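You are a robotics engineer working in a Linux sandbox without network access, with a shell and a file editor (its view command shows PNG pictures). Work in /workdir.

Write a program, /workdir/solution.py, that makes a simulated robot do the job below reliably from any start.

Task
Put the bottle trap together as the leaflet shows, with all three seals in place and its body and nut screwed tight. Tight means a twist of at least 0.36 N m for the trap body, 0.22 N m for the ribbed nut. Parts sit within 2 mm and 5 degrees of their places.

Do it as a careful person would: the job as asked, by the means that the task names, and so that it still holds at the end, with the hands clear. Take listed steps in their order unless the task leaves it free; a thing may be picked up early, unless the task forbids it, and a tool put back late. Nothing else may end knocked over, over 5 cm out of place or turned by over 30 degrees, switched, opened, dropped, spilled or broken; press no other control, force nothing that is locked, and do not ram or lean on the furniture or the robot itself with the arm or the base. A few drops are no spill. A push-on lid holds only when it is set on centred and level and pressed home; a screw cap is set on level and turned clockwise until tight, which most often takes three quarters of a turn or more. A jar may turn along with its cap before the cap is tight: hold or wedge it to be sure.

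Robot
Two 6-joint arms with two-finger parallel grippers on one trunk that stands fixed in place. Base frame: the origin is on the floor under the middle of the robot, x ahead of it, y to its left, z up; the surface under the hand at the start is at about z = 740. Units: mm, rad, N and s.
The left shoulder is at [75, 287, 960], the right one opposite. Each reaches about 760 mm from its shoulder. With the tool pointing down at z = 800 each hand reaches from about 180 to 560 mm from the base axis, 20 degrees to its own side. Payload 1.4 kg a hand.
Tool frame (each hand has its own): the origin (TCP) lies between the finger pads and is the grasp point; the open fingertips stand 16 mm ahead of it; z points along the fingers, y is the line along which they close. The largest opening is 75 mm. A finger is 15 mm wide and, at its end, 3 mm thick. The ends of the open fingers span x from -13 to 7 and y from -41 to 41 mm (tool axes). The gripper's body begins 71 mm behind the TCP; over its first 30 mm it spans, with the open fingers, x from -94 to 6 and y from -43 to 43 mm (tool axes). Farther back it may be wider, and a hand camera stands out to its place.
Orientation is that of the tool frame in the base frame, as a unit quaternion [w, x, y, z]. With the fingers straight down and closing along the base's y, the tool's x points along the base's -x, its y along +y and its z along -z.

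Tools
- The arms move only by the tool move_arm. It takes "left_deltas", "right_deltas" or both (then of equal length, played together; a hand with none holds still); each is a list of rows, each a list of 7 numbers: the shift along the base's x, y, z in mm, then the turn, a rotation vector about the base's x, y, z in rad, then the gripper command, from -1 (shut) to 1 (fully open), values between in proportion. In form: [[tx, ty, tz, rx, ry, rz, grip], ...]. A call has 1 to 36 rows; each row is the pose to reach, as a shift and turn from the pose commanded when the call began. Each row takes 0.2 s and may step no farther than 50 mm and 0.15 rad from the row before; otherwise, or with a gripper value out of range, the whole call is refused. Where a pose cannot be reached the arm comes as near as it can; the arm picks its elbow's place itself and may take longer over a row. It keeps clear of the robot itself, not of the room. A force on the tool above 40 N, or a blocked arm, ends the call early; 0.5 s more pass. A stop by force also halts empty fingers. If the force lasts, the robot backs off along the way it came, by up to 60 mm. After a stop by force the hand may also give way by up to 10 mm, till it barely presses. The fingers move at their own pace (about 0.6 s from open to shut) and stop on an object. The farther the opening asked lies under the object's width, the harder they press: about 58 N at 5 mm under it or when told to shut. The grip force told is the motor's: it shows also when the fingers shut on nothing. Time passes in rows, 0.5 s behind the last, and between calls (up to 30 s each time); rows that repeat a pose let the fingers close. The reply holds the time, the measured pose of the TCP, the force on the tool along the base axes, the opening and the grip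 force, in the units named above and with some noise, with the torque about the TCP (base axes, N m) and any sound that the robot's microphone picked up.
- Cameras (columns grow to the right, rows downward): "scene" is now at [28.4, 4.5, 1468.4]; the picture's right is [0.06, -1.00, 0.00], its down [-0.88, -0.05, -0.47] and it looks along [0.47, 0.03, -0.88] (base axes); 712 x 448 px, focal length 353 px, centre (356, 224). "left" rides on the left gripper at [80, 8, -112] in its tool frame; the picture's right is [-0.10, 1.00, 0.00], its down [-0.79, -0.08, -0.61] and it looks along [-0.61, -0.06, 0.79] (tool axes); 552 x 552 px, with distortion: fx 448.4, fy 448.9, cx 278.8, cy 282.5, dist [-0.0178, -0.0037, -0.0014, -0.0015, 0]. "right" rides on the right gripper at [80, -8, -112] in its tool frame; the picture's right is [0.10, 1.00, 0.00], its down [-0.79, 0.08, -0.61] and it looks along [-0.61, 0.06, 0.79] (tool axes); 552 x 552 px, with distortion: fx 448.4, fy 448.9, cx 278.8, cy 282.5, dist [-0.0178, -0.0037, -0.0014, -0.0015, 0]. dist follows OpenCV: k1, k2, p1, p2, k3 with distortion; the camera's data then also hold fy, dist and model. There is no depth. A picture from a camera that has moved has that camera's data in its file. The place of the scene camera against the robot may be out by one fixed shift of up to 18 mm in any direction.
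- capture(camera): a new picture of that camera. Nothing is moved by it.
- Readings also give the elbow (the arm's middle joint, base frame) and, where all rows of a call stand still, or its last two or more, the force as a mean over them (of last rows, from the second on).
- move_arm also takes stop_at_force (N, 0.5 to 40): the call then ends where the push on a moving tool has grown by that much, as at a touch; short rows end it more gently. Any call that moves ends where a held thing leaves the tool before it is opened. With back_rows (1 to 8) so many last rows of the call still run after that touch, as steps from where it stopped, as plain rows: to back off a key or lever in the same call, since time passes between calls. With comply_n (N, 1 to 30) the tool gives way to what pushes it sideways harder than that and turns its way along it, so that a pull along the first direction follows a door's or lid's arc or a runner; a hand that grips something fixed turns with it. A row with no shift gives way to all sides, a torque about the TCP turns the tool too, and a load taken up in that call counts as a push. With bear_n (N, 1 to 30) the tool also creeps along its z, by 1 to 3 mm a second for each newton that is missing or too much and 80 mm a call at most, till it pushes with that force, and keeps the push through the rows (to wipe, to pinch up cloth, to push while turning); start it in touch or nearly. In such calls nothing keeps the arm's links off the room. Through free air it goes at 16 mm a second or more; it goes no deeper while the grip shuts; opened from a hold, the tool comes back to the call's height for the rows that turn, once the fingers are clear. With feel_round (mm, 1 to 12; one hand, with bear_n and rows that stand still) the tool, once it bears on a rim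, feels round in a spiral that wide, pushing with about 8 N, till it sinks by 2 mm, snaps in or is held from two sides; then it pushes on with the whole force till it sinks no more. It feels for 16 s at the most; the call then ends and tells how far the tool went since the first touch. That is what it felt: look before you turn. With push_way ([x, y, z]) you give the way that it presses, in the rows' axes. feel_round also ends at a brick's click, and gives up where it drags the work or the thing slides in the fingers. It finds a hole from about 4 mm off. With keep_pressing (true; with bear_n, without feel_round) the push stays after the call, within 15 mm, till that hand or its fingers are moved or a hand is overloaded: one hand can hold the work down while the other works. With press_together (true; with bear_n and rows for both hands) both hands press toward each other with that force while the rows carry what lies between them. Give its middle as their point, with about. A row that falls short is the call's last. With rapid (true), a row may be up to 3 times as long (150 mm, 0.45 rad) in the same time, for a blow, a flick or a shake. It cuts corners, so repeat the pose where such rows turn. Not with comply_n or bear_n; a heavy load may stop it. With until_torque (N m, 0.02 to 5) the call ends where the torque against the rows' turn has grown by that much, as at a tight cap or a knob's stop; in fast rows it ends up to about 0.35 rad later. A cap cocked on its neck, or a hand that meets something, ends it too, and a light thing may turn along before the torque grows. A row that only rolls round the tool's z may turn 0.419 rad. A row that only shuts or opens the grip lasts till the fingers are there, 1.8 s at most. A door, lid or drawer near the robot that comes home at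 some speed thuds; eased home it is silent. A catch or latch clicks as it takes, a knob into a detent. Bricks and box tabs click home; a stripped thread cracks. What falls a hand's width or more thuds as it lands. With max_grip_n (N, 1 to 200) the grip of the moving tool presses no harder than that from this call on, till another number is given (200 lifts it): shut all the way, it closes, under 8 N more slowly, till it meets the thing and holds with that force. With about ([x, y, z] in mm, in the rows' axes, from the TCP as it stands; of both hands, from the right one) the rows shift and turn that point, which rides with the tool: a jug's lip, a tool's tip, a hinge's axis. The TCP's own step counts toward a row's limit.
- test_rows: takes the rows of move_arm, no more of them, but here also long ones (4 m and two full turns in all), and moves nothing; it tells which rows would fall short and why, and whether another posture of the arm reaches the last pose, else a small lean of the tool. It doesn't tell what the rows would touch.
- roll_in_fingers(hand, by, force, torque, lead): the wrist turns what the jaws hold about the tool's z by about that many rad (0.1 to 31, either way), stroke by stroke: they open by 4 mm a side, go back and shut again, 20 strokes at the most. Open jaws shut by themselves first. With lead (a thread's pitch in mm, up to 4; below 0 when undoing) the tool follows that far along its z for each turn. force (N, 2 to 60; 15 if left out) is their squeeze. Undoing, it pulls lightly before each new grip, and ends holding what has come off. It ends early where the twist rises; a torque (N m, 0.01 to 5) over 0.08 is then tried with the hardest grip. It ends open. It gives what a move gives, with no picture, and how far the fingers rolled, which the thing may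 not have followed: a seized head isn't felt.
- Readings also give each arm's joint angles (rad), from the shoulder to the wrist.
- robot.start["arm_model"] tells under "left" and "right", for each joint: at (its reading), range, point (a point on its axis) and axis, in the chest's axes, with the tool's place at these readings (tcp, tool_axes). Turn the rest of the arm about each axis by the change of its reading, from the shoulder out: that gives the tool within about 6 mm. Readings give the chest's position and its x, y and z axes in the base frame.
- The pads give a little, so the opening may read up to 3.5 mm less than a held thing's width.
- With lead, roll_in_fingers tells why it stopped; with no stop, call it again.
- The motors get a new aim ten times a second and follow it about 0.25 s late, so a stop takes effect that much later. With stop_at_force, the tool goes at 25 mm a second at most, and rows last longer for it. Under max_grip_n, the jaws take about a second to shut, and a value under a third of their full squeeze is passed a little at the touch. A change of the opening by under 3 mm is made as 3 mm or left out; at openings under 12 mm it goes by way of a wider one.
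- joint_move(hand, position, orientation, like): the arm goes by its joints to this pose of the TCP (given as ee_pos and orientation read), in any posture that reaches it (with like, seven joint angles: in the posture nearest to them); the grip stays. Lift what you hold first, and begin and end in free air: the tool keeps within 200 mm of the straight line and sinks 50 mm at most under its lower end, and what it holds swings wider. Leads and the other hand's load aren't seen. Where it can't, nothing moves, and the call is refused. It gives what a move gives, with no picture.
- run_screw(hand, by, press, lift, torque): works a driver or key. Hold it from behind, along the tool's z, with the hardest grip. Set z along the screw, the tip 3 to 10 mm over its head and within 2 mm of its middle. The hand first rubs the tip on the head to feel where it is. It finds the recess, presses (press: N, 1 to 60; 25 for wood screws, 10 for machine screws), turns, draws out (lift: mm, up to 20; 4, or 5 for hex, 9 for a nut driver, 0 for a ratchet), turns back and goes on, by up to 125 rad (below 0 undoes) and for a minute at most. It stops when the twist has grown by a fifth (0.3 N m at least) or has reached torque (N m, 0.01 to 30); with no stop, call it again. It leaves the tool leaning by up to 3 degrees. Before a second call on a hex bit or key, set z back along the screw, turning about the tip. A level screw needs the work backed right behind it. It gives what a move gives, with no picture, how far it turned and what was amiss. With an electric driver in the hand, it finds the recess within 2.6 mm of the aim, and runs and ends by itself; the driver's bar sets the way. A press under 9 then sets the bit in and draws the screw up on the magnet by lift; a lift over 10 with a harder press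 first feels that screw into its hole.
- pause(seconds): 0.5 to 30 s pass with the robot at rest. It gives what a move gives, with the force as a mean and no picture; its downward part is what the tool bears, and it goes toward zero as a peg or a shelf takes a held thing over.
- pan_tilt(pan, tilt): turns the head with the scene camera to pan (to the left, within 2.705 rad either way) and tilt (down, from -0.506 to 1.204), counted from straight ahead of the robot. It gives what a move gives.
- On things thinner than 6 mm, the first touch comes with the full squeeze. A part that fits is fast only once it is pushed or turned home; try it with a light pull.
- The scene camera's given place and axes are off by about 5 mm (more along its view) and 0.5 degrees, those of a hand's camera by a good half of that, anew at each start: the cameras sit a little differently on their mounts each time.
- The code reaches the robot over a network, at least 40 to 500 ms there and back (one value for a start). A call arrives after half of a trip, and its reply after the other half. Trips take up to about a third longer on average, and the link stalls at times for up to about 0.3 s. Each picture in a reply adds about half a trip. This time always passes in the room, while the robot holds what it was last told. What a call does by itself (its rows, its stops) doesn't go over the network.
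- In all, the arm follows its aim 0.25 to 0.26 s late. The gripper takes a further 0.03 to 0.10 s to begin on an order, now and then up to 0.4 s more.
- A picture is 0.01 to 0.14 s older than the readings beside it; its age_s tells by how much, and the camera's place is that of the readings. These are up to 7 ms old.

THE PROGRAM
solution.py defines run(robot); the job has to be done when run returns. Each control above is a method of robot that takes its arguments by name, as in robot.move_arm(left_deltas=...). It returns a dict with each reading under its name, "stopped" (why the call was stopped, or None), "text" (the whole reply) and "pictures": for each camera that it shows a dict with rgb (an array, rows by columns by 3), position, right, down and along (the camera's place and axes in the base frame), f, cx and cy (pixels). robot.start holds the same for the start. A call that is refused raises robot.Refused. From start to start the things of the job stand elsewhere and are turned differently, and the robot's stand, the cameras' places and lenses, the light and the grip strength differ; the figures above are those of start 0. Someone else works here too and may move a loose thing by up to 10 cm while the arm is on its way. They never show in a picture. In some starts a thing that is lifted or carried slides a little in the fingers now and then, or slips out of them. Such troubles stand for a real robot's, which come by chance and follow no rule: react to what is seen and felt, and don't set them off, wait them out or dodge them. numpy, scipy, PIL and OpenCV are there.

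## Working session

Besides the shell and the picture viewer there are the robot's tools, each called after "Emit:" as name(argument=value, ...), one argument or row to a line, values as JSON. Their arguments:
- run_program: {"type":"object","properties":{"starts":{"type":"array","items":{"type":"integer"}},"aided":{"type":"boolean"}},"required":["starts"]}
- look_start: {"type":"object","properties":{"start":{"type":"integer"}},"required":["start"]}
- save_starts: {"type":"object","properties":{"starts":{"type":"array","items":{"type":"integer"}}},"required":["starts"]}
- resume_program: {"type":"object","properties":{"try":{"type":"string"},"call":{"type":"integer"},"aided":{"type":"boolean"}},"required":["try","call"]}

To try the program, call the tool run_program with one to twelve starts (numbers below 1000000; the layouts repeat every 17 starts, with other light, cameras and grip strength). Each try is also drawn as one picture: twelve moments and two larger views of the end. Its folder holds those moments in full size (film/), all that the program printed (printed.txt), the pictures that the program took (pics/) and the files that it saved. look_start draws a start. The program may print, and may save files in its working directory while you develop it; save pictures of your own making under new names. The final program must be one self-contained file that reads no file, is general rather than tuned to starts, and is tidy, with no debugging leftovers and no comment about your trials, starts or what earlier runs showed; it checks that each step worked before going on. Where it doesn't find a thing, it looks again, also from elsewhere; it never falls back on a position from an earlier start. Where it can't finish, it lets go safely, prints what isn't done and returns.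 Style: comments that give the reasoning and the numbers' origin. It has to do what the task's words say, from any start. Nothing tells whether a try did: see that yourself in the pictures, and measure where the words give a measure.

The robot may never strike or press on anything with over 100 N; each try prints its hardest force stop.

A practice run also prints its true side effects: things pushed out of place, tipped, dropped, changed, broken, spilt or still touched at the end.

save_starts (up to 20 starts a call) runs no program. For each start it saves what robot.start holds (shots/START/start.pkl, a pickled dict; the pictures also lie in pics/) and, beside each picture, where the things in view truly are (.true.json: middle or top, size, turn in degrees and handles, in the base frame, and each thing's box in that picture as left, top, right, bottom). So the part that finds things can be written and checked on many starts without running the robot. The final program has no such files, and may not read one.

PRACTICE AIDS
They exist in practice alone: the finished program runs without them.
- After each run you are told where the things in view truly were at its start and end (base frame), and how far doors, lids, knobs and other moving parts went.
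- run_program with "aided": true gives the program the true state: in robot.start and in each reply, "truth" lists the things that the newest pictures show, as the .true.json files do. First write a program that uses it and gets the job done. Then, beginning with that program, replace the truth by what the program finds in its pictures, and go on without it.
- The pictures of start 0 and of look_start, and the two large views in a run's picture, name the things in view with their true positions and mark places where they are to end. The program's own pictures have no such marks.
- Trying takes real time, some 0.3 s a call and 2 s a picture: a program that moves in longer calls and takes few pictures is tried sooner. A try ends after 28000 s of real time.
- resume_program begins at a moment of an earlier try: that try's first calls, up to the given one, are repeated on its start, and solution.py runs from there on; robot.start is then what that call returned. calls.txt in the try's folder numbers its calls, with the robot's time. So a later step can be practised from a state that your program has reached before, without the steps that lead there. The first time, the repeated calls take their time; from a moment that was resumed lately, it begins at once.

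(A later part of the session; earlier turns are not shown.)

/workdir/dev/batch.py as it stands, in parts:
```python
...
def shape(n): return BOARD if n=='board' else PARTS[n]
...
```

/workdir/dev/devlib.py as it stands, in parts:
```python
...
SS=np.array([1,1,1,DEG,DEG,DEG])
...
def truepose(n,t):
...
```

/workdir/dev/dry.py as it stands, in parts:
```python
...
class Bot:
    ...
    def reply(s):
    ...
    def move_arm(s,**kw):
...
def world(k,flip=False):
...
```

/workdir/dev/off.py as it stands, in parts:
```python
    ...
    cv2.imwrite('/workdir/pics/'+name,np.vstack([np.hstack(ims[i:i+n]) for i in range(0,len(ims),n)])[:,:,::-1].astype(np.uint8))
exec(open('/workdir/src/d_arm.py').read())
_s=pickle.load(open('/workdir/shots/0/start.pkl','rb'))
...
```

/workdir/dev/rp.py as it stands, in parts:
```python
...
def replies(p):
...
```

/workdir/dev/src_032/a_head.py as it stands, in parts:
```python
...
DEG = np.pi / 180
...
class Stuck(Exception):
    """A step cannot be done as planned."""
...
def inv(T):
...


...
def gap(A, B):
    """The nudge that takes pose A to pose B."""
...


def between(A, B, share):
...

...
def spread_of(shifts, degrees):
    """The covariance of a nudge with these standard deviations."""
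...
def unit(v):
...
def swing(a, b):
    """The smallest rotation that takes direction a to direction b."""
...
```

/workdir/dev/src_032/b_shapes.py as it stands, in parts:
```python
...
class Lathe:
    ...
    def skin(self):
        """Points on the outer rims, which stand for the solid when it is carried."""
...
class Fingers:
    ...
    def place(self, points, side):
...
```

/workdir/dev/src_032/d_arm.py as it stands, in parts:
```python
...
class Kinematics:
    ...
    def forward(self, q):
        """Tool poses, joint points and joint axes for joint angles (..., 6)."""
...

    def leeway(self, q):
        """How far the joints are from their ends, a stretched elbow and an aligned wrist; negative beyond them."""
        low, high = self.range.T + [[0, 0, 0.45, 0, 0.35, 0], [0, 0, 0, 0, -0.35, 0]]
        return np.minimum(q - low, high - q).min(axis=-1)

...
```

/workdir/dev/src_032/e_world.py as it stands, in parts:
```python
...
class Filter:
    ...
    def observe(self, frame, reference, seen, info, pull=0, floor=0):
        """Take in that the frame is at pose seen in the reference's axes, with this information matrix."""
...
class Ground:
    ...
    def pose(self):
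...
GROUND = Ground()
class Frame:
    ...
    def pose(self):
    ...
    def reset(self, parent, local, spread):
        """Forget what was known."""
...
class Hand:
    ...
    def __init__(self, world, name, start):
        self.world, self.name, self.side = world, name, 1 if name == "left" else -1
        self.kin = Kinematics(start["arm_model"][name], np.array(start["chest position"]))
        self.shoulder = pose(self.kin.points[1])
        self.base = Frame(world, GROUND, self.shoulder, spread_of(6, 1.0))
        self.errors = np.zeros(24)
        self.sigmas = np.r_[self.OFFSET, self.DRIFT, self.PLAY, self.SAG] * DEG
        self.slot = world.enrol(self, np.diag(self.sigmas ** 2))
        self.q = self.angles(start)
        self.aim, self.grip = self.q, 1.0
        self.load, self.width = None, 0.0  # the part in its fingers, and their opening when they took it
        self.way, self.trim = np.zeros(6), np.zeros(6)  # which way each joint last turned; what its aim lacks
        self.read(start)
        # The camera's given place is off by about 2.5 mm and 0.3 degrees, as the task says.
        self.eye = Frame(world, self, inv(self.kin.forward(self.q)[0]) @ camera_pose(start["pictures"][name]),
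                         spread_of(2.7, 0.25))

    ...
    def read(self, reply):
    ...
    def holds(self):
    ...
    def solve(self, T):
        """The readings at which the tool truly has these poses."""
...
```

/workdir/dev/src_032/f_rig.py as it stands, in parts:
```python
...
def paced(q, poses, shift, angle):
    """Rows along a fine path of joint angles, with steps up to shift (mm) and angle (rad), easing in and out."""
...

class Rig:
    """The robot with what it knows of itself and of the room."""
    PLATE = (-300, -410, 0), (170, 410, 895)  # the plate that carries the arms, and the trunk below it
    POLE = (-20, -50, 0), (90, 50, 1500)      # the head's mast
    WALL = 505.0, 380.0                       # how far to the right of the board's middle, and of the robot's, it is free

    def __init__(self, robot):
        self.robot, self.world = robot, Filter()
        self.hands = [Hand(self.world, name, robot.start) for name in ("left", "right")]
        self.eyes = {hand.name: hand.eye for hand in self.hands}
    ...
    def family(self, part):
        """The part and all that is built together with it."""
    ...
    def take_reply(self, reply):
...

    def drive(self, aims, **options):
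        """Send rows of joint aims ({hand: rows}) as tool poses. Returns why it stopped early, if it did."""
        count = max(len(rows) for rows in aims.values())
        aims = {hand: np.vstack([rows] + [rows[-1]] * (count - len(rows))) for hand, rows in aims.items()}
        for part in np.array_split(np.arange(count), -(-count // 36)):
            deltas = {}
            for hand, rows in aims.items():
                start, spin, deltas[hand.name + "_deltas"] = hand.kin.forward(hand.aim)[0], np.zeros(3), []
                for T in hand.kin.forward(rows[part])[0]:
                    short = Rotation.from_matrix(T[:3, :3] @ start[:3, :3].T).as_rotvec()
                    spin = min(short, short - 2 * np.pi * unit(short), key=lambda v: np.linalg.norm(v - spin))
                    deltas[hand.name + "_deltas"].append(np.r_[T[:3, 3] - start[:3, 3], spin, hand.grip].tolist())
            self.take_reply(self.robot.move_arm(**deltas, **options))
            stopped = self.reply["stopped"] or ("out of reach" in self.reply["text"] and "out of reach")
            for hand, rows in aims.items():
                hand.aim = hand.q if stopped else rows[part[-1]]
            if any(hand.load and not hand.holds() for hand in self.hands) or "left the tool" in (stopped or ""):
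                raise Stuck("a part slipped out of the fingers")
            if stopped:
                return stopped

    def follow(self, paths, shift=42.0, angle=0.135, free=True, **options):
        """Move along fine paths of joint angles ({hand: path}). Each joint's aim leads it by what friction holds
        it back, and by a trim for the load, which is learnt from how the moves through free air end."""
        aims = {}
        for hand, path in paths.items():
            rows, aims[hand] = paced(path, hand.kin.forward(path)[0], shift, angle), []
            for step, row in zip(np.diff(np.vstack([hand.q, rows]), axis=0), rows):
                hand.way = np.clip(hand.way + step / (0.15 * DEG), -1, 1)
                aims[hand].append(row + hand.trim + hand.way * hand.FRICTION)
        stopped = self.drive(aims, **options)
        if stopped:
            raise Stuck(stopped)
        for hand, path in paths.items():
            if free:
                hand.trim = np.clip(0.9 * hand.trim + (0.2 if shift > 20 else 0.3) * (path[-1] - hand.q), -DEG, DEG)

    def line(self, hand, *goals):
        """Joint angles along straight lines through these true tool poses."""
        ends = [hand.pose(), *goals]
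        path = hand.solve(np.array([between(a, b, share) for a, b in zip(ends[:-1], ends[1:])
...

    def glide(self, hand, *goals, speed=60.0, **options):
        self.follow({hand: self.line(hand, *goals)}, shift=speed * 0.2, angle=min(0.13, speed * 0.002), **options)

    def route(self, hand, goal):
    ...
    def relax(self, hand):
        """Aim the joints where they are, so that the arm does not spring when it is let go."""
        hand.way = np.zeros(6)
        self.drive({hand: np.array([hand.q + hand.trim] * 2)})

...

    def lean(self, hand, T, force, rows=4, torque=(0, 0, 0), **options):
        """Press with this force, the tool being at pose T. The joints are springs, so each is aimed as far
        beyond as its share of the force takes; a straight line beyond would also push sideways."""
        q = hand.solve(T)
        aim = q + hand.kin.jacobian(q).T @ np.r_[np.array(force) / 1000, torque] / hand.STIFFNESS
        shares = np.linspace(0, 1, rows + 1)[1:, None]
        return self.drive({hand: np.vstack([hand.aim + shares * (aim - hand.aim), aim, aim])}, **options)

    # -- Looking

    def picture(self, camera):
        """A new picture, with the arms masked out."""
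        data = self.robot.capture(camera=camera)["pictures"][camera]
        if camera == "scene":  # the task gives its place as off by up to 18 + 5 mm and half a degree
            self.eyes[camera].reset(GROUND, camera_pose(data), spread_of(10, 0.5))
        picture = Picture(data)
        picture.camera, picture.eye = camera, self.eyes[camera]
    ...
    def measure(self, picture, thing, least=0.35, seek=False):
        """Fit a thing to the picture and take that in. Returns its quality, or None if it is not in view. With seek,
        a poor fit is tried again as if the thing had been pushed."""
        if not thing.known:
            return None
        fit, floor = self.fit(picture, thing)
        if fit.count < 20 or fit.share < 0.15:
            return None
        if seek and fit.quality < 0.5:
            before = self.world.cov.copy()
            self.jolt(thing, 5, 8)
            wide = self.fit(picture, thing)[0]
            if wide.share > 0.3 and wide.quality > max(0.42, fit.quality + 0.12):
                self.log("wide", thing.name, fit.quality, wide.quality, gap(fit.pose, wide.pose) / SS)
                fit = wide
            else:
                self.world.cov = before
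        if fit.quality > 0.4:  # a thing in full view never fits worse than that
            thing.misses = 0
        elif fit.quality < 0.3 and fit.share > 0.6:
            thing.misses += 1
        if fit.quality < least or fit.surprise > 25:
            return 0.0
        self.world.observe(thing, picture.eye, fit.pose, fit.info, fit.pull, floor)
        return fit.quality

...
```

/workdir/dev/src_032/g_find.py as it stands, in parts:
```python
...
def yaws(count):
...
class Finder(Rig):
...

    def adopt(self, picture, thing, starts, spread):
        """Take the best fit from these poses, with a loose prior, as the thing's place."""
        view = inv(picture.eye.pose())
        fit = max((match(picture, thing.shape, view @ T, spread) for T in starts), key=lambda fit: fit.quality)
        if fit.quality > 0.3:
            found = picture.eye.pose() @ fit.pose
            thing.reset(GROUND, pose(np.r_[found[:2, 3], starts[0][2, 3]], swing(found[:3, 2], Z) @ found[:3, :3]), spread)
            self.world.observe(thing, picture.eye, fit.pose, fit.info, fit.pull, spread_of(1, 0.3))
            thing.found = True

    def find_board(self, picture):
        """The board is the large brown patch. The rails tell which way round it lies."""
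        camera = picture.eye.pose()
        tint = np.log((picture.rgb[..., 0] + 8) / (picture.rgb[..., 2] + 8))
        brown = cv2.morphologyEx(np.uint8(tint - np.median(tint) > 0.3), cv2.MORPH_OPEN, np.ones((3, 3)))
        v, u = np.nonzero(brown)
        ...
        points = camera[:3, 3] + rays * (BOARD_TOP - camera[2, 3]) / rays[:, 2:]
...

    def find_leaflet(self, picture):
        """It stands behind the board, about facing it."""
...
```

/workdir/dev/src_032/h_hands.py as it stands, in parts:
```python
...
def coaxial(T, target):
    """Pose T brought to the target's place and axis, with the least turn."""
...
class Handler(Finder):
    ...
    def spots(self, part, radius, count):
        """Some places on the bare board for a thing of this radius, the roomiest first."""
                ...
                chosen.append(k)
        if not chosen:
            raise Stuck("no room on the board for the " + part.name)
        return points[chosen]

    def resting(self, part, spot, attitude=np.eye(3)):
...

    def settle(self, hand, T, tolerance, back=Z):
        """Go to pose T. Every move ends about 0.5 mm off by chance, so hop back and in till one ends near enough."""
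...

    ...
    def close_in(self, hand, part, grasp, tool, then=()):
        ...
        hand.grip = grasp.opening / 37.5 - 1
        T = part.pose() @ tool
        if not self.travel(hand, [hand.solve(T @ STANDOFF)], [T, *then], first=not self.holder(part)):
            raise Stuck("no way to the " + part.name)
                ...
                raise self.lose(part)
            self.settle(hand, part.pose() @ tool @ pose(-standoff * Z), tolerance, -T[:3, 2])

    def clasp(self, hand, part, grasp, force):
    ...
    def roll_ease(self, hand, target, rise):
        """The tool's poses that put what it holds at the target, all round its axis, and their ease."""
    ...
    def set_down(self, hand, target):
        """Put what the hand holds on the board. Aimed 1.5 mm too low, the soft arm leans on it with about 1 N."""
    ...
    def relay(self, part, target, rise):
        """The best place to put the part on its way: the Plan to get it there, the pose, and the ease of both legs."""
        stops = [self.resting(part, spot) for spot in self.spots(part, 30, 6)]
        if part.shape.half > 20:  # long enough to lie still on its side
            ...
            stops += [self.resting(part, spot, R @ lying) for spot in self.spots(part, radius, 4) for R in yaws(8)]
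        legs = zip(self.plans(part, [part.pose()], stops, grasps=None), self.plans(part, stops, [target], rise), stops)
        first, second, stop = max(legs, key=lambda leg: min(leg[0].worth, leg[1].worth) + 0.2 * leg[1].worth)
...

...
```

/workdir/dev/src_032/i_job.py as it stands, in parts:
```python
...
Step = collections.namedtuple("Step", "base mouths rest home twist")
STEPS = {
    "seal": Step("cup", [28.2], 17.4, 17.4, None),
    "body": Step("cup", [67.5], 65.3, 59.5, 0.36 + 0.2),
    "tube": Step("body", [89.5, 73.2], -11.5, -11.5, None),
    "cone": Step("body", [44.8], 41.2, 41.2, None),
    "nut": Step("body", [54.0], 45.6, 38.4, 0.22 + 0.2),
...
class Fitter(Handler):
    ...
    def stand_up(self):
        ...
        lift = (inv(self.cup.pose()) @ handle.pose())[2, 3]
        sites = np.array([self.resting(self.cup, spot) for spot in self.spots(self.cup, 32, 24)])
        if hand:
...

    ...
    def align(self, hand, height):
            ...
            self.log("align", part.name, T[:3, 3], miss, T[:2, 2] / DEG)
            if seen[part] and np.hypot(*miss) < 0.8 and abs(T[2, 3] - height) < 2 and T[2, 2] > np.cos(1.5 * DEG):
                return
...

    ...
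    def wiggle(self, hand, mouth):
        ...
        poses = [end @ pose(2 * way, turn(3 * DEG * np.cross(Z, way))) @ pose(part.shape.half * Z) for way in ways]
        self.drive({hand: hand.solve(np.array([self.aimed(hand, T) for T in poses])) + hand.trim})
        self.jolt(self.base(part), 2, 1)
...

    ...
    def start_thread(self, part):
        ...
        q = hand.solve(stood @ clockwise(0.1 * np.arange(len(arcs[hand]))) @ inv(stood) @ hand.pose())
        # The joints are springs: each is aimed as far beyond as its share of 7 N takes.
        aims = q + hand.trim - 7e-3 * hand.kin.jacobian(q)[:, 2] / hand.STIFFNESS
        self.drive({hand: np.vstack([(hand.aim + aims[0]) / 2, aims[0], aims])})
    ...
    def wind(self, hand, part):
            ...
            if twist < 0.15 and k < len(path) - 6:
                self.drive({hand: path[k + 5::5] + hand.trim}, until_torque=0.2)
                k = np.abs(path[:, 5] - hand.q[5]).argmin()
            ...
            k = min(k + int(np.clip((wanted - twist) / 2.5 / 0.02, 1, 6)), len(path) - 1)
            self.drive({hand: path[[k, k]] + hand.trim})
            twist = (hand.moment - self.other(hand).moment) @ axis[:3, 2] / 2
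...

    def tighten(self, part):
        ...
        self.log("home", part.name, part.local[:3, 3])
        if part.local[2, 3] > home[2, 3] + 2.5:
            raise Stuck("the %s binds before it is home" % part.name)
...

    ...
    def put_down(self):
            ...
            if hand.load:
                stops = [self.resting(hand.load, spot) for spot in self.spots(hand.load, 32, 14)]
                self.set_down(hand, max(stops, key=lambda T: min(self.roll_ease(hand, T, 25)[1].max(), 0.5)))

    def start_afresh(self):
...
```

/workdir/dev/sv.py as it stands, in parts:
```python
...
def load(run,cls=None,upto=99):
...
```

```bash
cd /workdir && cat > /tmp/ed.py <<'E'
def sub(f,a,b,n=1):
    p='/workdir/src/'+f; s=open(p).read(); assert s.count(a)==n,(f,a,s.count(a)); open(p,'w').write(s.replace(a,b))
def cut(f,a,b,new):
    p='/workdir/src/'+f; s=open(p).read(); assert s.count(a)==1,(f,a,s.count(a)); i=s.index(a); j=s.index(b,i); open(p,'w').write(s[:i]+new+s[j:])
E
cat > /tmp/e40.py <<'E'
exec(open('/tmp/ed.py').read())
sub('e_world.py','''        self.aim, self.grip = self.q, 1.0
''','''        self.aim, self.grip = self.q, 1.0  # as last commanded
''')
sub('e_world.py','''        self.way, self.trim = np.zeros(6), np.zeros(6)  # which way each joint last turned; what its aim lacks
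''','''        self.way = np.zeros(6)             # which way each joint last turned
''')
sub('d_arm.py','''    def leeway(self, q):
        """How far the joints are from their ends, a stretched elbow and an aligned wrist; negative beyond them."""
        low, high = self.range.T + [[0, 0, 0.45, 0, 0.35, 0], [0, 0, 0, 0, -0.35, 0]]
''','''    def leeway(self, q, caution=1.0):
        """How far the joints are from their ends, a stretched elbow and an aligned wrist; negative beyond them."""
        low, high = self.range.T + caution * np.array([[0, 0, 0.45, 0, 0.35, 0], [0, 0, 0, 0, -0.35, 0]])
''')
cut('f_rig.py','    def drive(self, aims, **options):','    def glide(self','''    def drive(self, aims, **options):
        """Send rows of joint aims ({hand: rows}) as tool poses. Returns why it stopped early, if it did."""
        aims = {hand: admissible(hand, rows) for hand, rows in aims.items()}
        count = max(len(rows) for rows in aims.values())
        aims = {hand: np.vstack([rows] + [rows[-1]] * (count - len(rows))) for hand, rows in aims.items()}
        for part in np.array_split(np.arange(count), -(-count // 36)):
            deltas = {}
            for hand, rows in aims.items():
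                start, spin, deltas[hand.name + "_deltas"] = hand.kin.forward(hand.aim)[0], np.zeros(3), []
                for T in hand.kin.forward(rows[part])[0]:
                    short = Rotation.from_matrix(T[:3, :3] @ start[:3, :3].T).as_rotvec()
                    spin = min(short, short - 2 * np.pi * unit(short), key=lambda v: np.linalg.norm(v - spin))
                    deltas[hand.name + "_deltas"].append(np.r_[T[:3, 3] - start[:3, 3], spin, hand.grip].tolist())
            self.take_reply(self.robot.move_arm(**deltas, **options))
            stopped = self.reply["stopped"]
            for hand in self.hands:  # after a stop, both arms are commanded to where they are
                hand.aim = hand.q if stopped else aims[hand][part[-1]] if hand in aims else hand.aim
            if any(hand.load and not hand.holds() for hand in self.hands) or "left the tool" in (stopped or ""):
                raise Stuck("a part slipped out of the fingers")
            if stopped:
                return stopped

    def follow(self, paths, shift=42.0, angle=0.135, free=True):
        """Move along fine paths of joint angles ({hand: path}). Each joint's aim leads it by what friction holds
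        it back. Where a move through free air ends off its goal, as under a load, that is booked to the last aim, from
        which the next move is reckoned: little of a small miss, which is mostly chance, and most of a large one."""
        aims = {}
        for hand, path in paths.items():
            rows, aims[hand] = paced(path, hand.kin.forward(path)[0], shift, angle), []
            for step, row in zip(np.diff(np.vstack([hand.q, rows]), axis=0), rows):
                hand.way = np.clip(hand.way + step / (0.15 * DEG), -1, 1)
                aims[hand].append(row + hand.way * hand.FRICTION)
        stopped = self.drive(aims)
        if stopped:
            raise Stuck(stopped)
        for hand, path in paths.items():
            miss = np.linalg.norm((hand.poses(path[-1]) - hand.pose())[:3, 3])
            if free and miss < 25:  # more than that is an obstacle
                hand.aim = hand.aim + np.clip(miss / 6, 0.3, 0.8) * (0.6 if shift > 20 else 1) * (hand.q - path[-1])

    def line(self, hand, *goals):
        """Joint angles along straight lines through these true tool poses."""
        ends = [hand.pose(), *goals]
        path = hand.solve(np.array([between(a, b, share) for a, b in zip(ends[:-1], ends[1:])
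                                    for share in np.linspace(0, 1, 12)]))
        if hand.kin.leeway(path, 0.3).min() < -0.06:
            raise Stuck("a straight move leaves the reach of the arm")
        return path

''')
sub('f_rig.py','''    def glide(self, hand, *goals, speed=60.0, **options):
        self.follow({hand: self.line(hand, *goals)}, shift=speed * 0.2, angle=min(0.13, speed * 0.002), **options)
''','''    def glide(self, hand, *goals, speed=60.0, free=True):
        self.follow({hand: self.line(hand, *goals)}, speed * 0.2, min(0.13, speed * 0.002), free)
''')
sub('f_rig.py','''class Rig:
''','''def admissible(hand, rows):
    """Rows of joint aims kept within the joints' ranges, with steps split that are over the 50 mm or 0.15 rad allowed."""
    rows = np.vstack([hand.aim, np.clip(rows, *(hand.kin.range + [0.01, -0.01]).T)])
    poses = hand.kin.forward(rows)[0]
    counts = [int(max(np.linalg.norm(d[:3]) / 47, np.linalg.norm(d[3:]) / 0.143)) + 1 for d in map(gap, poses, poses[1:])]
    return np.vstack([np.linspace(a, b, count + 1)[1:] for a, b, count in zip(rows, rows[1:], counts)])


class Rig:
''')
sub('f_rig.py','np.array([hand.q + hand.trim] * 2)','np.array([hand.q] * 2)')
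cut('f_rig.py','    def lean(self','    # -- Looking','')
sub('i_job.py','for T in poses])) + hand.trim})','for T in poses]))})')
sub('i_job.py','''        # The joints are springs: each is aimed as far beyond as its share of 7 N takes.
        aims = q + hand.trim - 7e-3''','''        q = q[hand.kin.leeway(q) > 0.02]
        # The joints are springs: each is aimed as far beyond as its share of 7 N takes.
        aims = q - 7e-3''')
sub('i_job.py','path[k + 5::5] + hand.trim}','path[k + 5::5]}')
sub('i_job.py','path[[k, k]] + hand.trim}','path[[k, k]]}')
sub('h_hands.py','''        T = part.pose() @ tool
        if not self.travel''','''        planned, T = part.pose(), part.pose() @ tool
        if not self.travel''')
sub('h_hands.py','''            self.settle(hand, part.pose() @ tool @ pose(-standoff * Z), tolerance, -T[:3, 2])
''','''            # Pictures hardly tell a part's turn about its own axis, so the tool does not follow that.
            self.settle(hand, coaxial(planned, part.pose()) @ tool @ pose(-standoff * Z), tolerance, -T[:3, 2])
''')
sub('i_job.py','''"body": Step("cup", [67.5],''','''"body": Step("cup", [70.0],''')
sub('i_job.py','abs(T[2, 3] - height) < 2 and','T[2, 3] < height + 2 and')
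cut('g_find.py','    def adopt(self','    def find_board','''    def adopt(self, picture, thing, starts, spread):
        """Take the best fit from these poses, with a loose prior, as the thing's place."""
        fits = []
        for T in starts:
            thing.reset(GROUND, T, spread)
            fits.append((self.fit(picture, thing)[0], T))
        fit, T = max(fits, key=lambda found: found[0].quality)
        self.log("adopt", thing.name, [round(f.quality, 2) for f, _ in fits])
        if fit.quality > 0.3:
            thing.reset(GROUND, T, spread)
            self.world.observe(thing, picture.eye, fit.pose, fit.info, fit.pull, spread_of(1, 0.3))
            thing.found = True

''')
E
python /tmp/e40.py && cat > dev/t65.py <<'E'
exec(open('/workdir/dev/rp.py').read())
np.set_printoptions(precision=1)
for run in sorted(os.listdir('/workdir/runs')):
    if not run.startswith(('026','027','028','032')): continue
    f=open('/workdir/runs/%s/replies.pkl'%run,'rb'); L=[pickle.load(f) for _ in range(5)]
    class R:
        start=L[0][2]
        def capture(s,camera): return next(r for n,k,r in L if n=='capture')
    rig=Fitter(R()); out=[]; rig.log=lambda*a:out.append(a[2])
    rig.take_reply(next(r for n,k,r in L if n=='pan_tilt')); P=rig.picture('scene'); t0=time.time()
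    rig.find_board(P); rig.find_leaflet(P)
    tr=[t for t in L[0][2].get('truth',[]) if t['name']=='trap parts board']
    print(run,out,gap(truepose('board',tr[0]),rig.board.pose())/SS if tr else '',(inv(rig.board.pose())@rig.leaflet.pose())[:3,3],'%.1f'%(time.time()-t0),flush=True)
E
python dev/t65.py
```

```text
026_start17 [[0.52, 0.73], [0.91]] [-10.1  12.1  -0.   -0.    0.    0.1] [-31.8 232.1  -9.1] 0.6
026_start18 [[0.47, 0.67], [0.9]] [ 9.6  3.4 -0.  -0.  -0.   0.5] [ 26.8 228.2  -9.2] 0.5
026_start19 [[0.52, 0.76], [0.9]] [ 8.4  4.  -0.  -0.  -0.  -0.7] [ 24.2 234.5  -9.3] 0.5
026_start20 [[0.52, 0.73], [0.86]] [-2.4  2.4 -0.  -0.   0.   0.1] [-55.3 220.1  -8.9] 0.5
026_start22 [[0.53, 0.72], [0.89]] [ 3.  18.9 -0.  -0.   0.  -0.5] [-16.7 207.8  -8.9] 0.5
026_start23 [[0.52, 0.71], [0.89]] [ 6.5 12.2 -0.  -0.  -0.   0.7] [-49.4 197.6  -9.1] 0.6
026_start24 [[0.51, 0.74], [0.89]] [-12.6  -0.7  -0.   -0.    0.    0.4] [-20.3 221.1  -9.1] 0.5
026_start25 [[0.49, 0.73], [0.88]] [-0.7  3.4 -0.  -0.  -0.   0.2] [  3.1 217.1  -9.2] 0.5
026_start28 [[0.48, 0.69], [0.87]] [ 1.8  9.7 -0.  -0.  -0.  -0.6] [ 42.1 253.5  -9.2] 0.5
026_start31 [[0.55, 0.72], [0.89]] [-1.1  7.7 -0.  -0.  -0.   0.1] [-13.3 231.   -9. ] 0.5
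026_start32 [[0.5, 0.68], [0.93]] [17.9  0.  -0.  -0.  -0.  -0.9] [  3.4 244.6  -9.2] 0.5
026_start33 [[0.51, 0.72], [0.91]] [-14.5   1.1  -0.   -0.   -0.    0.4] [-112.4  211.3   -9.3] 0.5
027_start17 [[0.52, 0.73], [0.91]] [-9.5 14.3 -0.  -0.   0.   0.1] [-31.8 232.1  -9.1] 0.6
027_start19 [[0.52, 0.77], [0.9]] [11.1  3.9 -0.  -0.  -0.  -0.6] [ 24.2 234.4  -9.3] 0.6
027_start20 [[0.52, 0.73], [0.86]] [-2.2  1.  -0.  -0.   0.   0.1] [-55.4 220.5  -8.9] 0.6
027_start23 [[0.52, 0.71], [0.89]] [ 6.2  9.8 -0.  -0.  -0.   0.7] [-49.5 197.5  -9.1] 0.6
027_start24 [[0.51, 0.73], [0.89]] [-12.7  -0.6  -0.   -0.   -0.    0.4] [-20.2 221.   -9.1] 0.6
027_start25 [[0.48, 0.74], [0.88]] [-1.1  6.  -0.  -0.  -0.   0.2] [  3.  217.1  -9.2] 0.6
027_start31 [[0.55, 0.7], [0.89]] [-3.5 10.5 -0.  -0.  -0.   0.1] [-13.2 231.1  -9. ] 0.6
027_start32 [[0.49, 0.68], [0.93]] [17.9  0.6 -0.  -0.  -0.  -0.9] [  3.5 244.5  -9.2] 0.6
027_start33 [[0.51, 0.72], [0.91]] [-14.3   1.1  -0.    0.   -0.    0.3] [-112.5  211.2   -9.3] 0.6
028_start1 [[0.46, 0.65], [0.87]] [-1.3 16.  -0.  -0.  -0.  -0.4] [ 26.7 228.1  -9.1] 0.6
028_start12 [[0.49, 0.69], [0.88]] [-8.8  2.  -0.  -0.   0.   0.3] [ 29.9 216.3  -9. ] 0.7
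028_start13 [[0.52, 0.72], [0.88]] [-12.6  13.7  -0.   -0.   -0.    0.2] [-41.2 224.8  -9. ] 0.6
028_start2 [[0.51, 0.74], [0.9]] [ 4.6 -0.1 -0.  -0.  -0.  -0.6] [ 24.2 234.4  -9.2] 0.6
028_start4 [[0.53, 0.74], [0.9]] [15.4 16.5 -0.  -0.   0.  -0. ] [ 97.2 203.8  -9.1] 0.6
028_start5 [[0.53, 0.74], [0.89]] [-18.6   9.2  -0.   -0.    0.   -0.7] [-16.8 207.8  -8.9] 0.6
028_start7 [[0.5, 0.73], [0.87]] [ 5.5  5.8 -0.  -0.   0.   0.1] [-20.  220.7  -9.1] 0.6
028_start9 [[0.5, 0.7], [0.88]] [-6.   8.6 -0.  -0.   0.  -1.1] [ 52.2 251.9  -9.2] 0.6
032_start34 [[0.52, 0.73], [0.92]] [-5.6 -0.  -0.  -0.  -0.  -0.1] [-31.8 232.4  -9.1] 0.6
032_start37 [[0.54, 0.76], [0.89]] [-8.9  3.9 -0.  -0.  -0.  -0.2] [-55.3 221.6  -9.1] 0.6
032_start40 [[0.51, 0.74], [0.9]] [ 5.9 -3.8 -0.  -0.   0.   0.3] [-49.3 197.8  -9.1] 0.7
032_start42 [[0.47, 0.71], [0.89]] [ 10.4 -14.   -0.   -0.   -0.   -0.1] [  2.7 217.4  -9.2] 0.7
032_start44 [[0.51, 0.72], [0.91]] [ 6.2  3.5 -0.  -0.  -0.   0.5] [ -1.9 256.5  -9.1] 0.6
032_start45 [[0.48, 0.7], [0.96]] [ 0.1 -2.4 -0.  -0.   0.  -0.6] [ 41.9 258.   -9.9] 0.6
032_start48 [[0.55, 0.71], [0.88]] [-4. -8. -0. -0. -0. -0.] [-13.2 231.3  -9. ] 0.5
032_start49 [[0.5, 0.69], [0.92]] [  0.2 -13.1  -0.   -0.   -0.   -0.1] [  3.4 243.7  -9.1] 0.6
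```

```bash
cd /workdir && cat > /tmp/e41.py <<'E'
exec(open('/tmp/ed.py').read())
sub('g_find.py','''        if fit.quality > 0.3:
            thing.reset(GROUND, T, spread)''','''        if fit.quality > 0.4:
            thing.reset(GROUND, T, spread)''')
sub('h_hands.py','''        if not chosen:
            raise Stuck("no room on the board for the " + part.name)
        return points[chosen]
''','''        return points[chosen]
''')
sub('h_hands.py','''    def settle(self''','''    def stops(self, part, standing, lying=0):
        """Poses in which the part could be left on the board, at so many places standing and so many lying."""
        stops = [self.resting(part, spot) for spot in self.spots(part, 32, standing)]
        if part.shape.half > 20:  # long enough to lie still on its side
            now = part.pose()[:3, :3]
            flat = swing(now[:, 2], now[:, 2] * [1, 1, 0] + 0.01 * X) @ now
            radius = np.linalg.norm(self.skin(self.family(part), part), axis=1).max()
            stops += [self.resting(part, spot, R @ flat) for spot in self.spots(part, radius, lying) for R in yaws(8)]
        if not stops:
            raise Stuck("no room on the board for the " + part.name)
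        return np.array(stops)

    def settle(self''')
cut('h_hands.py','        stops = [self.resting(part, spot) for spot in self.spots(part, 30, 6)]','        legs = zip(','''        stops = self.stops(part, 6, 4)
''')
sub('i_job.py','sites = np.array([self.resting(self.cup, spot) for spot in self.spots(self.cup, 32, 24)])','sites = self.stops(self.cup, 24)')
sub('i_job.py','''                stops = [self.resting(hand.load, spot) for spot in self.spots(hand.load, 32, 14)]
                self.set_down(hand, max(stops, key=lambda T: min(self.roll_ease(hand, T, 25)[1].max(), 0.5)))
''','''                stops = self.stops(hand.load, 14, 4)
                ease = np.array([self.roll_ease(hand, T, 25)[1].max() for T in stops])
                self.set_down(hand, stops[np.argmax(np.minimum(ease, 0.1 + 0.4 * stops[:, 2, 2]))])  # standing, if it can
''')
sub('i_job.py','''        if part.local[2, 3] > home[2, 3] + 2.5:''','''        if part.local[2, 3] > (home[2, 3] + STEPS[part.name].rest) / 2:''')
E
python /tmp/e41.py; grep -h "lower\|wiggle" runs/028*/log.txt runs/032*/log.txt | awk '{print $3,$4,$5,$6,$7,$8,$9,$10,$11,$12,$13}' | sort -k2,2 -s | cut -c1-70 | pr -2 -t -w 150
```

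```text
lower body 64.3 [-0. 0.2 65.3] [-0.7 0.9 1.6]				   lower tube 81.5 [ 0.8 -0.4 82.7] [ 3.6 -1.5 0.7]
lower body 64.3 [-0.1 -1.2 65.6] [1.9 0.3 0.9]				   lower tube 65.2 [-0.3 -0.1 66.4] [-3.5 3.4 -1.6]
lower body 64.3 [-0.4 -1. 66.3] [-0.4 0.2 -3.7]				   lower tube 0.09 [-1. -0.4 0.7] [-0.7 1.4 2.7]
lower body 64.3 [ 0.6 0.5 65.1] [-0.7 -0.3 0.8]				   lower tube 81.5 [-1.1 -0.1 81.8] [ 2. -0.1 0.8]
lower body 64.3 [ 0.3 0.7 65.2] [-2.6 2.6 3.9]				   lower tube 65.2 [-0.1 0.1 64.7] [ 0.3 -0.3 1.3]
lower body 64.3 [-0.3 -0.4 64.8] [-3.5 2.1 2.4]				   lower tube 2.84 [-1.3 -0.7 2.5] [ 1.8 -0.4 0.8]
lower body 64.3 [ 0. -0.5 65.6] [-0.5 0. 1. ]				   lower tube 81.5 [-0. 0.2 84. ] [0.3 0.3 0.7]
lower body 64.3 [-0.5 0.6 65.6] [-1.3 0.6 1.7]				   lower tube 65.2 [ 1.2 -0.4 66.6] [-0.4 -0.3 -0.2]
lower body 64.3 [ 0. 0.7 66. ] [ 2.4 -3.1				   lower tube 1.16 [0.7 0.2 1.5] [-0.5 0.4 1.4]
lower body 64.3 [ 0.1 0.6 65.1] [ 0.5 -0.9 1.4]				   lower tube 81.5 [-1.2 0.9 81.9] [-0.2 0.9 -1.1]
lower body 64.3 [ 1.2 0.1 65.2] [-0.6 -0.1 0.3]				   lower tube 65.2 [ 2.6 -3.9 73.2] [-2.6 0.7 2.4]
lower body 64.3 [ 0.2 0.6 65.5] [-0.1 -0.6 0.1]				   lower tube 65.2 [ 2.7 -2.6 72.8] [0. 0.4 3.6]
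lower body 64.3 [ 0.4 -0.3 65.6] [-0.4 1.2 0.3]				   lower tube 65.2 [ 3.4 -3.1 72.6] [0.6 0.8 3.4]
lower cone 45.12 [ 0.3 0.9 44.9] [ 0.1 -1.6 0.3]			   lower tube 81.5 [-0.7 -0.6 79.2] [0. 1. 0.3]
lower cone 44.75 [-0.5 0.6 45.5] [ 4.8 -3.7 0.5]			   lower tube 65.2 [ 4.2 -3.2 73.5] [0. 0.3 3.2]
lower cone 41.38 [ 0.1 -0.4 42.8] [ 0.2 -0.7 0.7]			   lower tube 65.2 [ 2.9 -3.1 72.7] [0.6 0.5 3.5]
lower cone 45.15 [ 0.2 -0.3 45.9] [-0.3 0.4 -0.4]			   lower tube 65.2 [ 4.3 -1.6 72.7] [-0.2 -1.1 1.1]
lower cone 42.55 [ 0.5 0.2 44. ] [-0.7 -0.2 -0.1]			   lower tube 81.5 [ 0.5 1. 81.1] [-0.6 -0.3 3. ]
lower cone 43.67 [ 0.3 -0.3 43.2] [ 0.4 -0.8 1.9]			   lower tube 65.2 [-0.5 1. 67.1] [0. 0.8 0.9]
lower cone 44.82 [-0.2 -0.8 44.6] [2.8 1.3 0.3]				   lower tube -0.28 [-0.4 0.2 0.2] [0.2 1. 2.1]
lower cone 41.38 [ 0. -0.2 41.1] [0.9 0.1 0.8]				   lower tube 81.5 [-0.7 0.5 81.9] [5.6 4.6 3.4]
lower cone 44.09 [-0.4 -1.2 45. ] [-5.5 -1.8 -1.5]			   lower tube 65.2 [-0.6 -0.4 64.9] [-0.2 0.5 -0.9]
lower nut 48.19 [ 0. -0. 50.8] [0.9 0.8 0.3]				   lower tube 0.63 [-0.3 0. 1.2] [2.1 0.3 0.3]
lower nut 46.0 [-0.6 0.1 45.5] [-0.2 0.2 1.1]				   lower tube 81.5 [ 0.6 1.1 81.9] [ 1.5 -1.2 0.3]
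lower nut 45.22 [-0.7 -0.2 45.6] [-1.8 1.6 0.4]				   lower tube 65.2 [-0. 0.5 65.3] [ 3. -1.2 2.4]
lower nut 46.98 [-0. -0.5 49.9] [0.5 0.2 1.1]				   lower tube 3.44 [-0.7 0. 4.6] [0.4 0.2 2.4]
lower nut 47.33 [-0.7 -0.8 47.8] [-0.7 -1.1 1.7]			   lower tube 81.5 [ 0.8 0.3 84.4] [-0.2 1.7 0.4]
lower nut 46.0 [-0.3 -0.5 47.1] [ 1.1 -0.3 0. ]				   lower tube 65.2 [ 2.4 -3.8 73.4] [3.3 3.6 2.1]
lower nut 49.93 [-0.1 0.1 53.5] [0.6 1.1 3. ]				   wiggle tube 73.2 [ 1.7 -1.6 72.5]
lower nut 48.26 [ 0.4 0.7 48.3] [ 6.9 -5.9 0.2]				   lower tube 65.2 [ 2.9 -2.8 72.3] [2.3 1.5 2.5]
lower nut 47.27 [ 0.7 0. 46.9] [ 1.1 -0.4 1.1]				   wiggle tube 73.2 [ 0.3 -1.7 72.3]
lower nut 47.38 [-0. 0.4 48. ] [-0.1 0.6 0.6]				   lower tube 65.2 [ 2.7 -2. 72.1] [1.1 0.7 1.7]
lower nut 47.54 [-0.2 1.1 49.4] [-0.6 -0.5 1.9]				   wiggle tube 73.2 [ 1.4 -1.1 72.3]
lower pipe 81.0 [-0.8 0.7 82. ] [1.9 0.4 0.4]				   lower tube 81.5 [-0.6 1.2 81.4] [0.4 0.7 1.3]
lower pipe 68.7 [-0.7 0.3 70.1] [1.4 0.5 1.1]				   lower tube 65.2 [ 1.8 -2.4 71.1] [-4.6 -5.2 0.3]
lower pipe 81.0 [ 0.3 0.9 81.3] [1.8 1.2 0.1]				   wiggle tube 73.2 [-0.8 -0.5 62.8]
lower pipe 68.7 [ 0.5 0.4 69.6] [1.4 1.2 0.4]				   lower tube 1.45 [-0.9 0.5 3.8] [0.3 0. 0.9]
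lower pipe 81.0 [-0.2 0.6 82.8] [0.1 0. 1. ]				   lower tube 81.5 [-1. 1. 82.1] [ 1.1 -2.3 1.2]
lower pipe 68.7 [ 0. 0.2 71. ] [ 0.1 -0.2				   lower tube 65.2 [ 0.1 0. 66.3] [-0.2 0.2 0.8]
lower pipe 81.0 [ 0.1 0.1 82.9] [ 0.3 -0.4 0.3]				   lower tube 2.5 [-0.1 -1.1 3.9] [-2.7 1.9 0.9]
lower pipe 68.7 [-0.4 -0.1 69.8] [ 3.1 -0.6 0.3]			   lower tube 81.5 [-0.8 -0.9 81.4] [ 0.9 0.9 -0.1]
lower pipe 81.0 [ 0. 0.4 82.6] [ 0.6 -0.1 1.				   lower tube 65.2 [-0.2 -0.5 65.6] [ 1.4 -0.6 0.4]
lower pipe 68.7 [-0.5 -0.5 69.2] [-0.5 0. 1.1]				   lower tube -0.06 [-0.4 -0.1 1.4] [0.6 0.2 0.7]
lower pipe 81.0 [-0.2 0. 82.1] [0.1 0. 0. ]				   lower tube 81.5 [-0.1 -0.8 82.2] [-0.6 -0.6 1.1]
lower pipe 68.7 [ 0. 0.4 69.5] [-0.5 -0.2 0.5]				   lower tube 65.2 [ 0.1 0.3 65.4] [-0.3 0.2 1.9]
lower pipe 81.0 [-0.2 -0.2 81.6] [ 1.7 -0.9 0.4]			   lower tube 4.39 [ 0.1 -1. 3.7] [ 0.3 -1.3 1.
lower pipe 68.7 [-0. -0.3 69.9] [ 2.2 -1.3 1.3]				   lower tube 81.5 [ 0.7 0.5 81.9] [ 1.5 -0.7 0.
lower pipe 81.0 [ 0.7 -0.2 81.7] [0.1 0. 0.3]				   lower tube 65.2 [ 0.3 0.5 66.3] [ 0.7 0.3 -1.1]
lower pipe 68.7 [-0.1 0.1 69.6] [0.4 1.4 1.3]				   lower tube 1.3 [0.4 1. 0.9] [-2.4 0.5 -0.3]
lower seal 31.39 [ 0.6 -0.4 32.1] [0.3 0.2 2.6]				   lower tube 81.5 [-0.2 0.2 81.9] [-1.7 -0.9 -1.1]
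lower seal 30.51 [-0.1 0.2 31.2] [-0.3 1.1 0.5]				   lower tube 65.2 [-0.4 0.5 65.9] [1.3 1.1 0.6]
lower seal 31.21 [ 0.3 0.8 31.7] [ 0.1 -0.6 0.4]			   lower tube 2.24 [-0.3 0.2 2.5] [ 0.9 -0.8 1.3]
lower seal 31.43 [-0. 1.2 31.7] [-4.4 5.2 0.2]				   lower washer 46.1 [ 1. 2.3 44.3] [-4.4 -3.4 -2.5]
lower seal 31.13 [-0.9 -0.4 31.8] [ 3.3 -2. -0.2]			   lower washer 45.61 [-0.8 -0.2 46.4] [ 3.8 -2.9 2.6]
lower seal 32.51 [-0.4 0.2 32. ] [ 1.1 -1.5 -0.8]			   lower washer 46.26 [ 0.7 0.2 46.1] [-0.9 0. 0.4]
lower seal 33.01 [ 1.2 0.2 33. ] [-4.9 5.1 -0.7]			   lower washer 43.42 [ 0. -0.3 43.7] [-4.9 3.1 -1.2]
lower seal 31.32 [-0.2 0.1 30.5] [-0.1 -1.2 -0.2]
```

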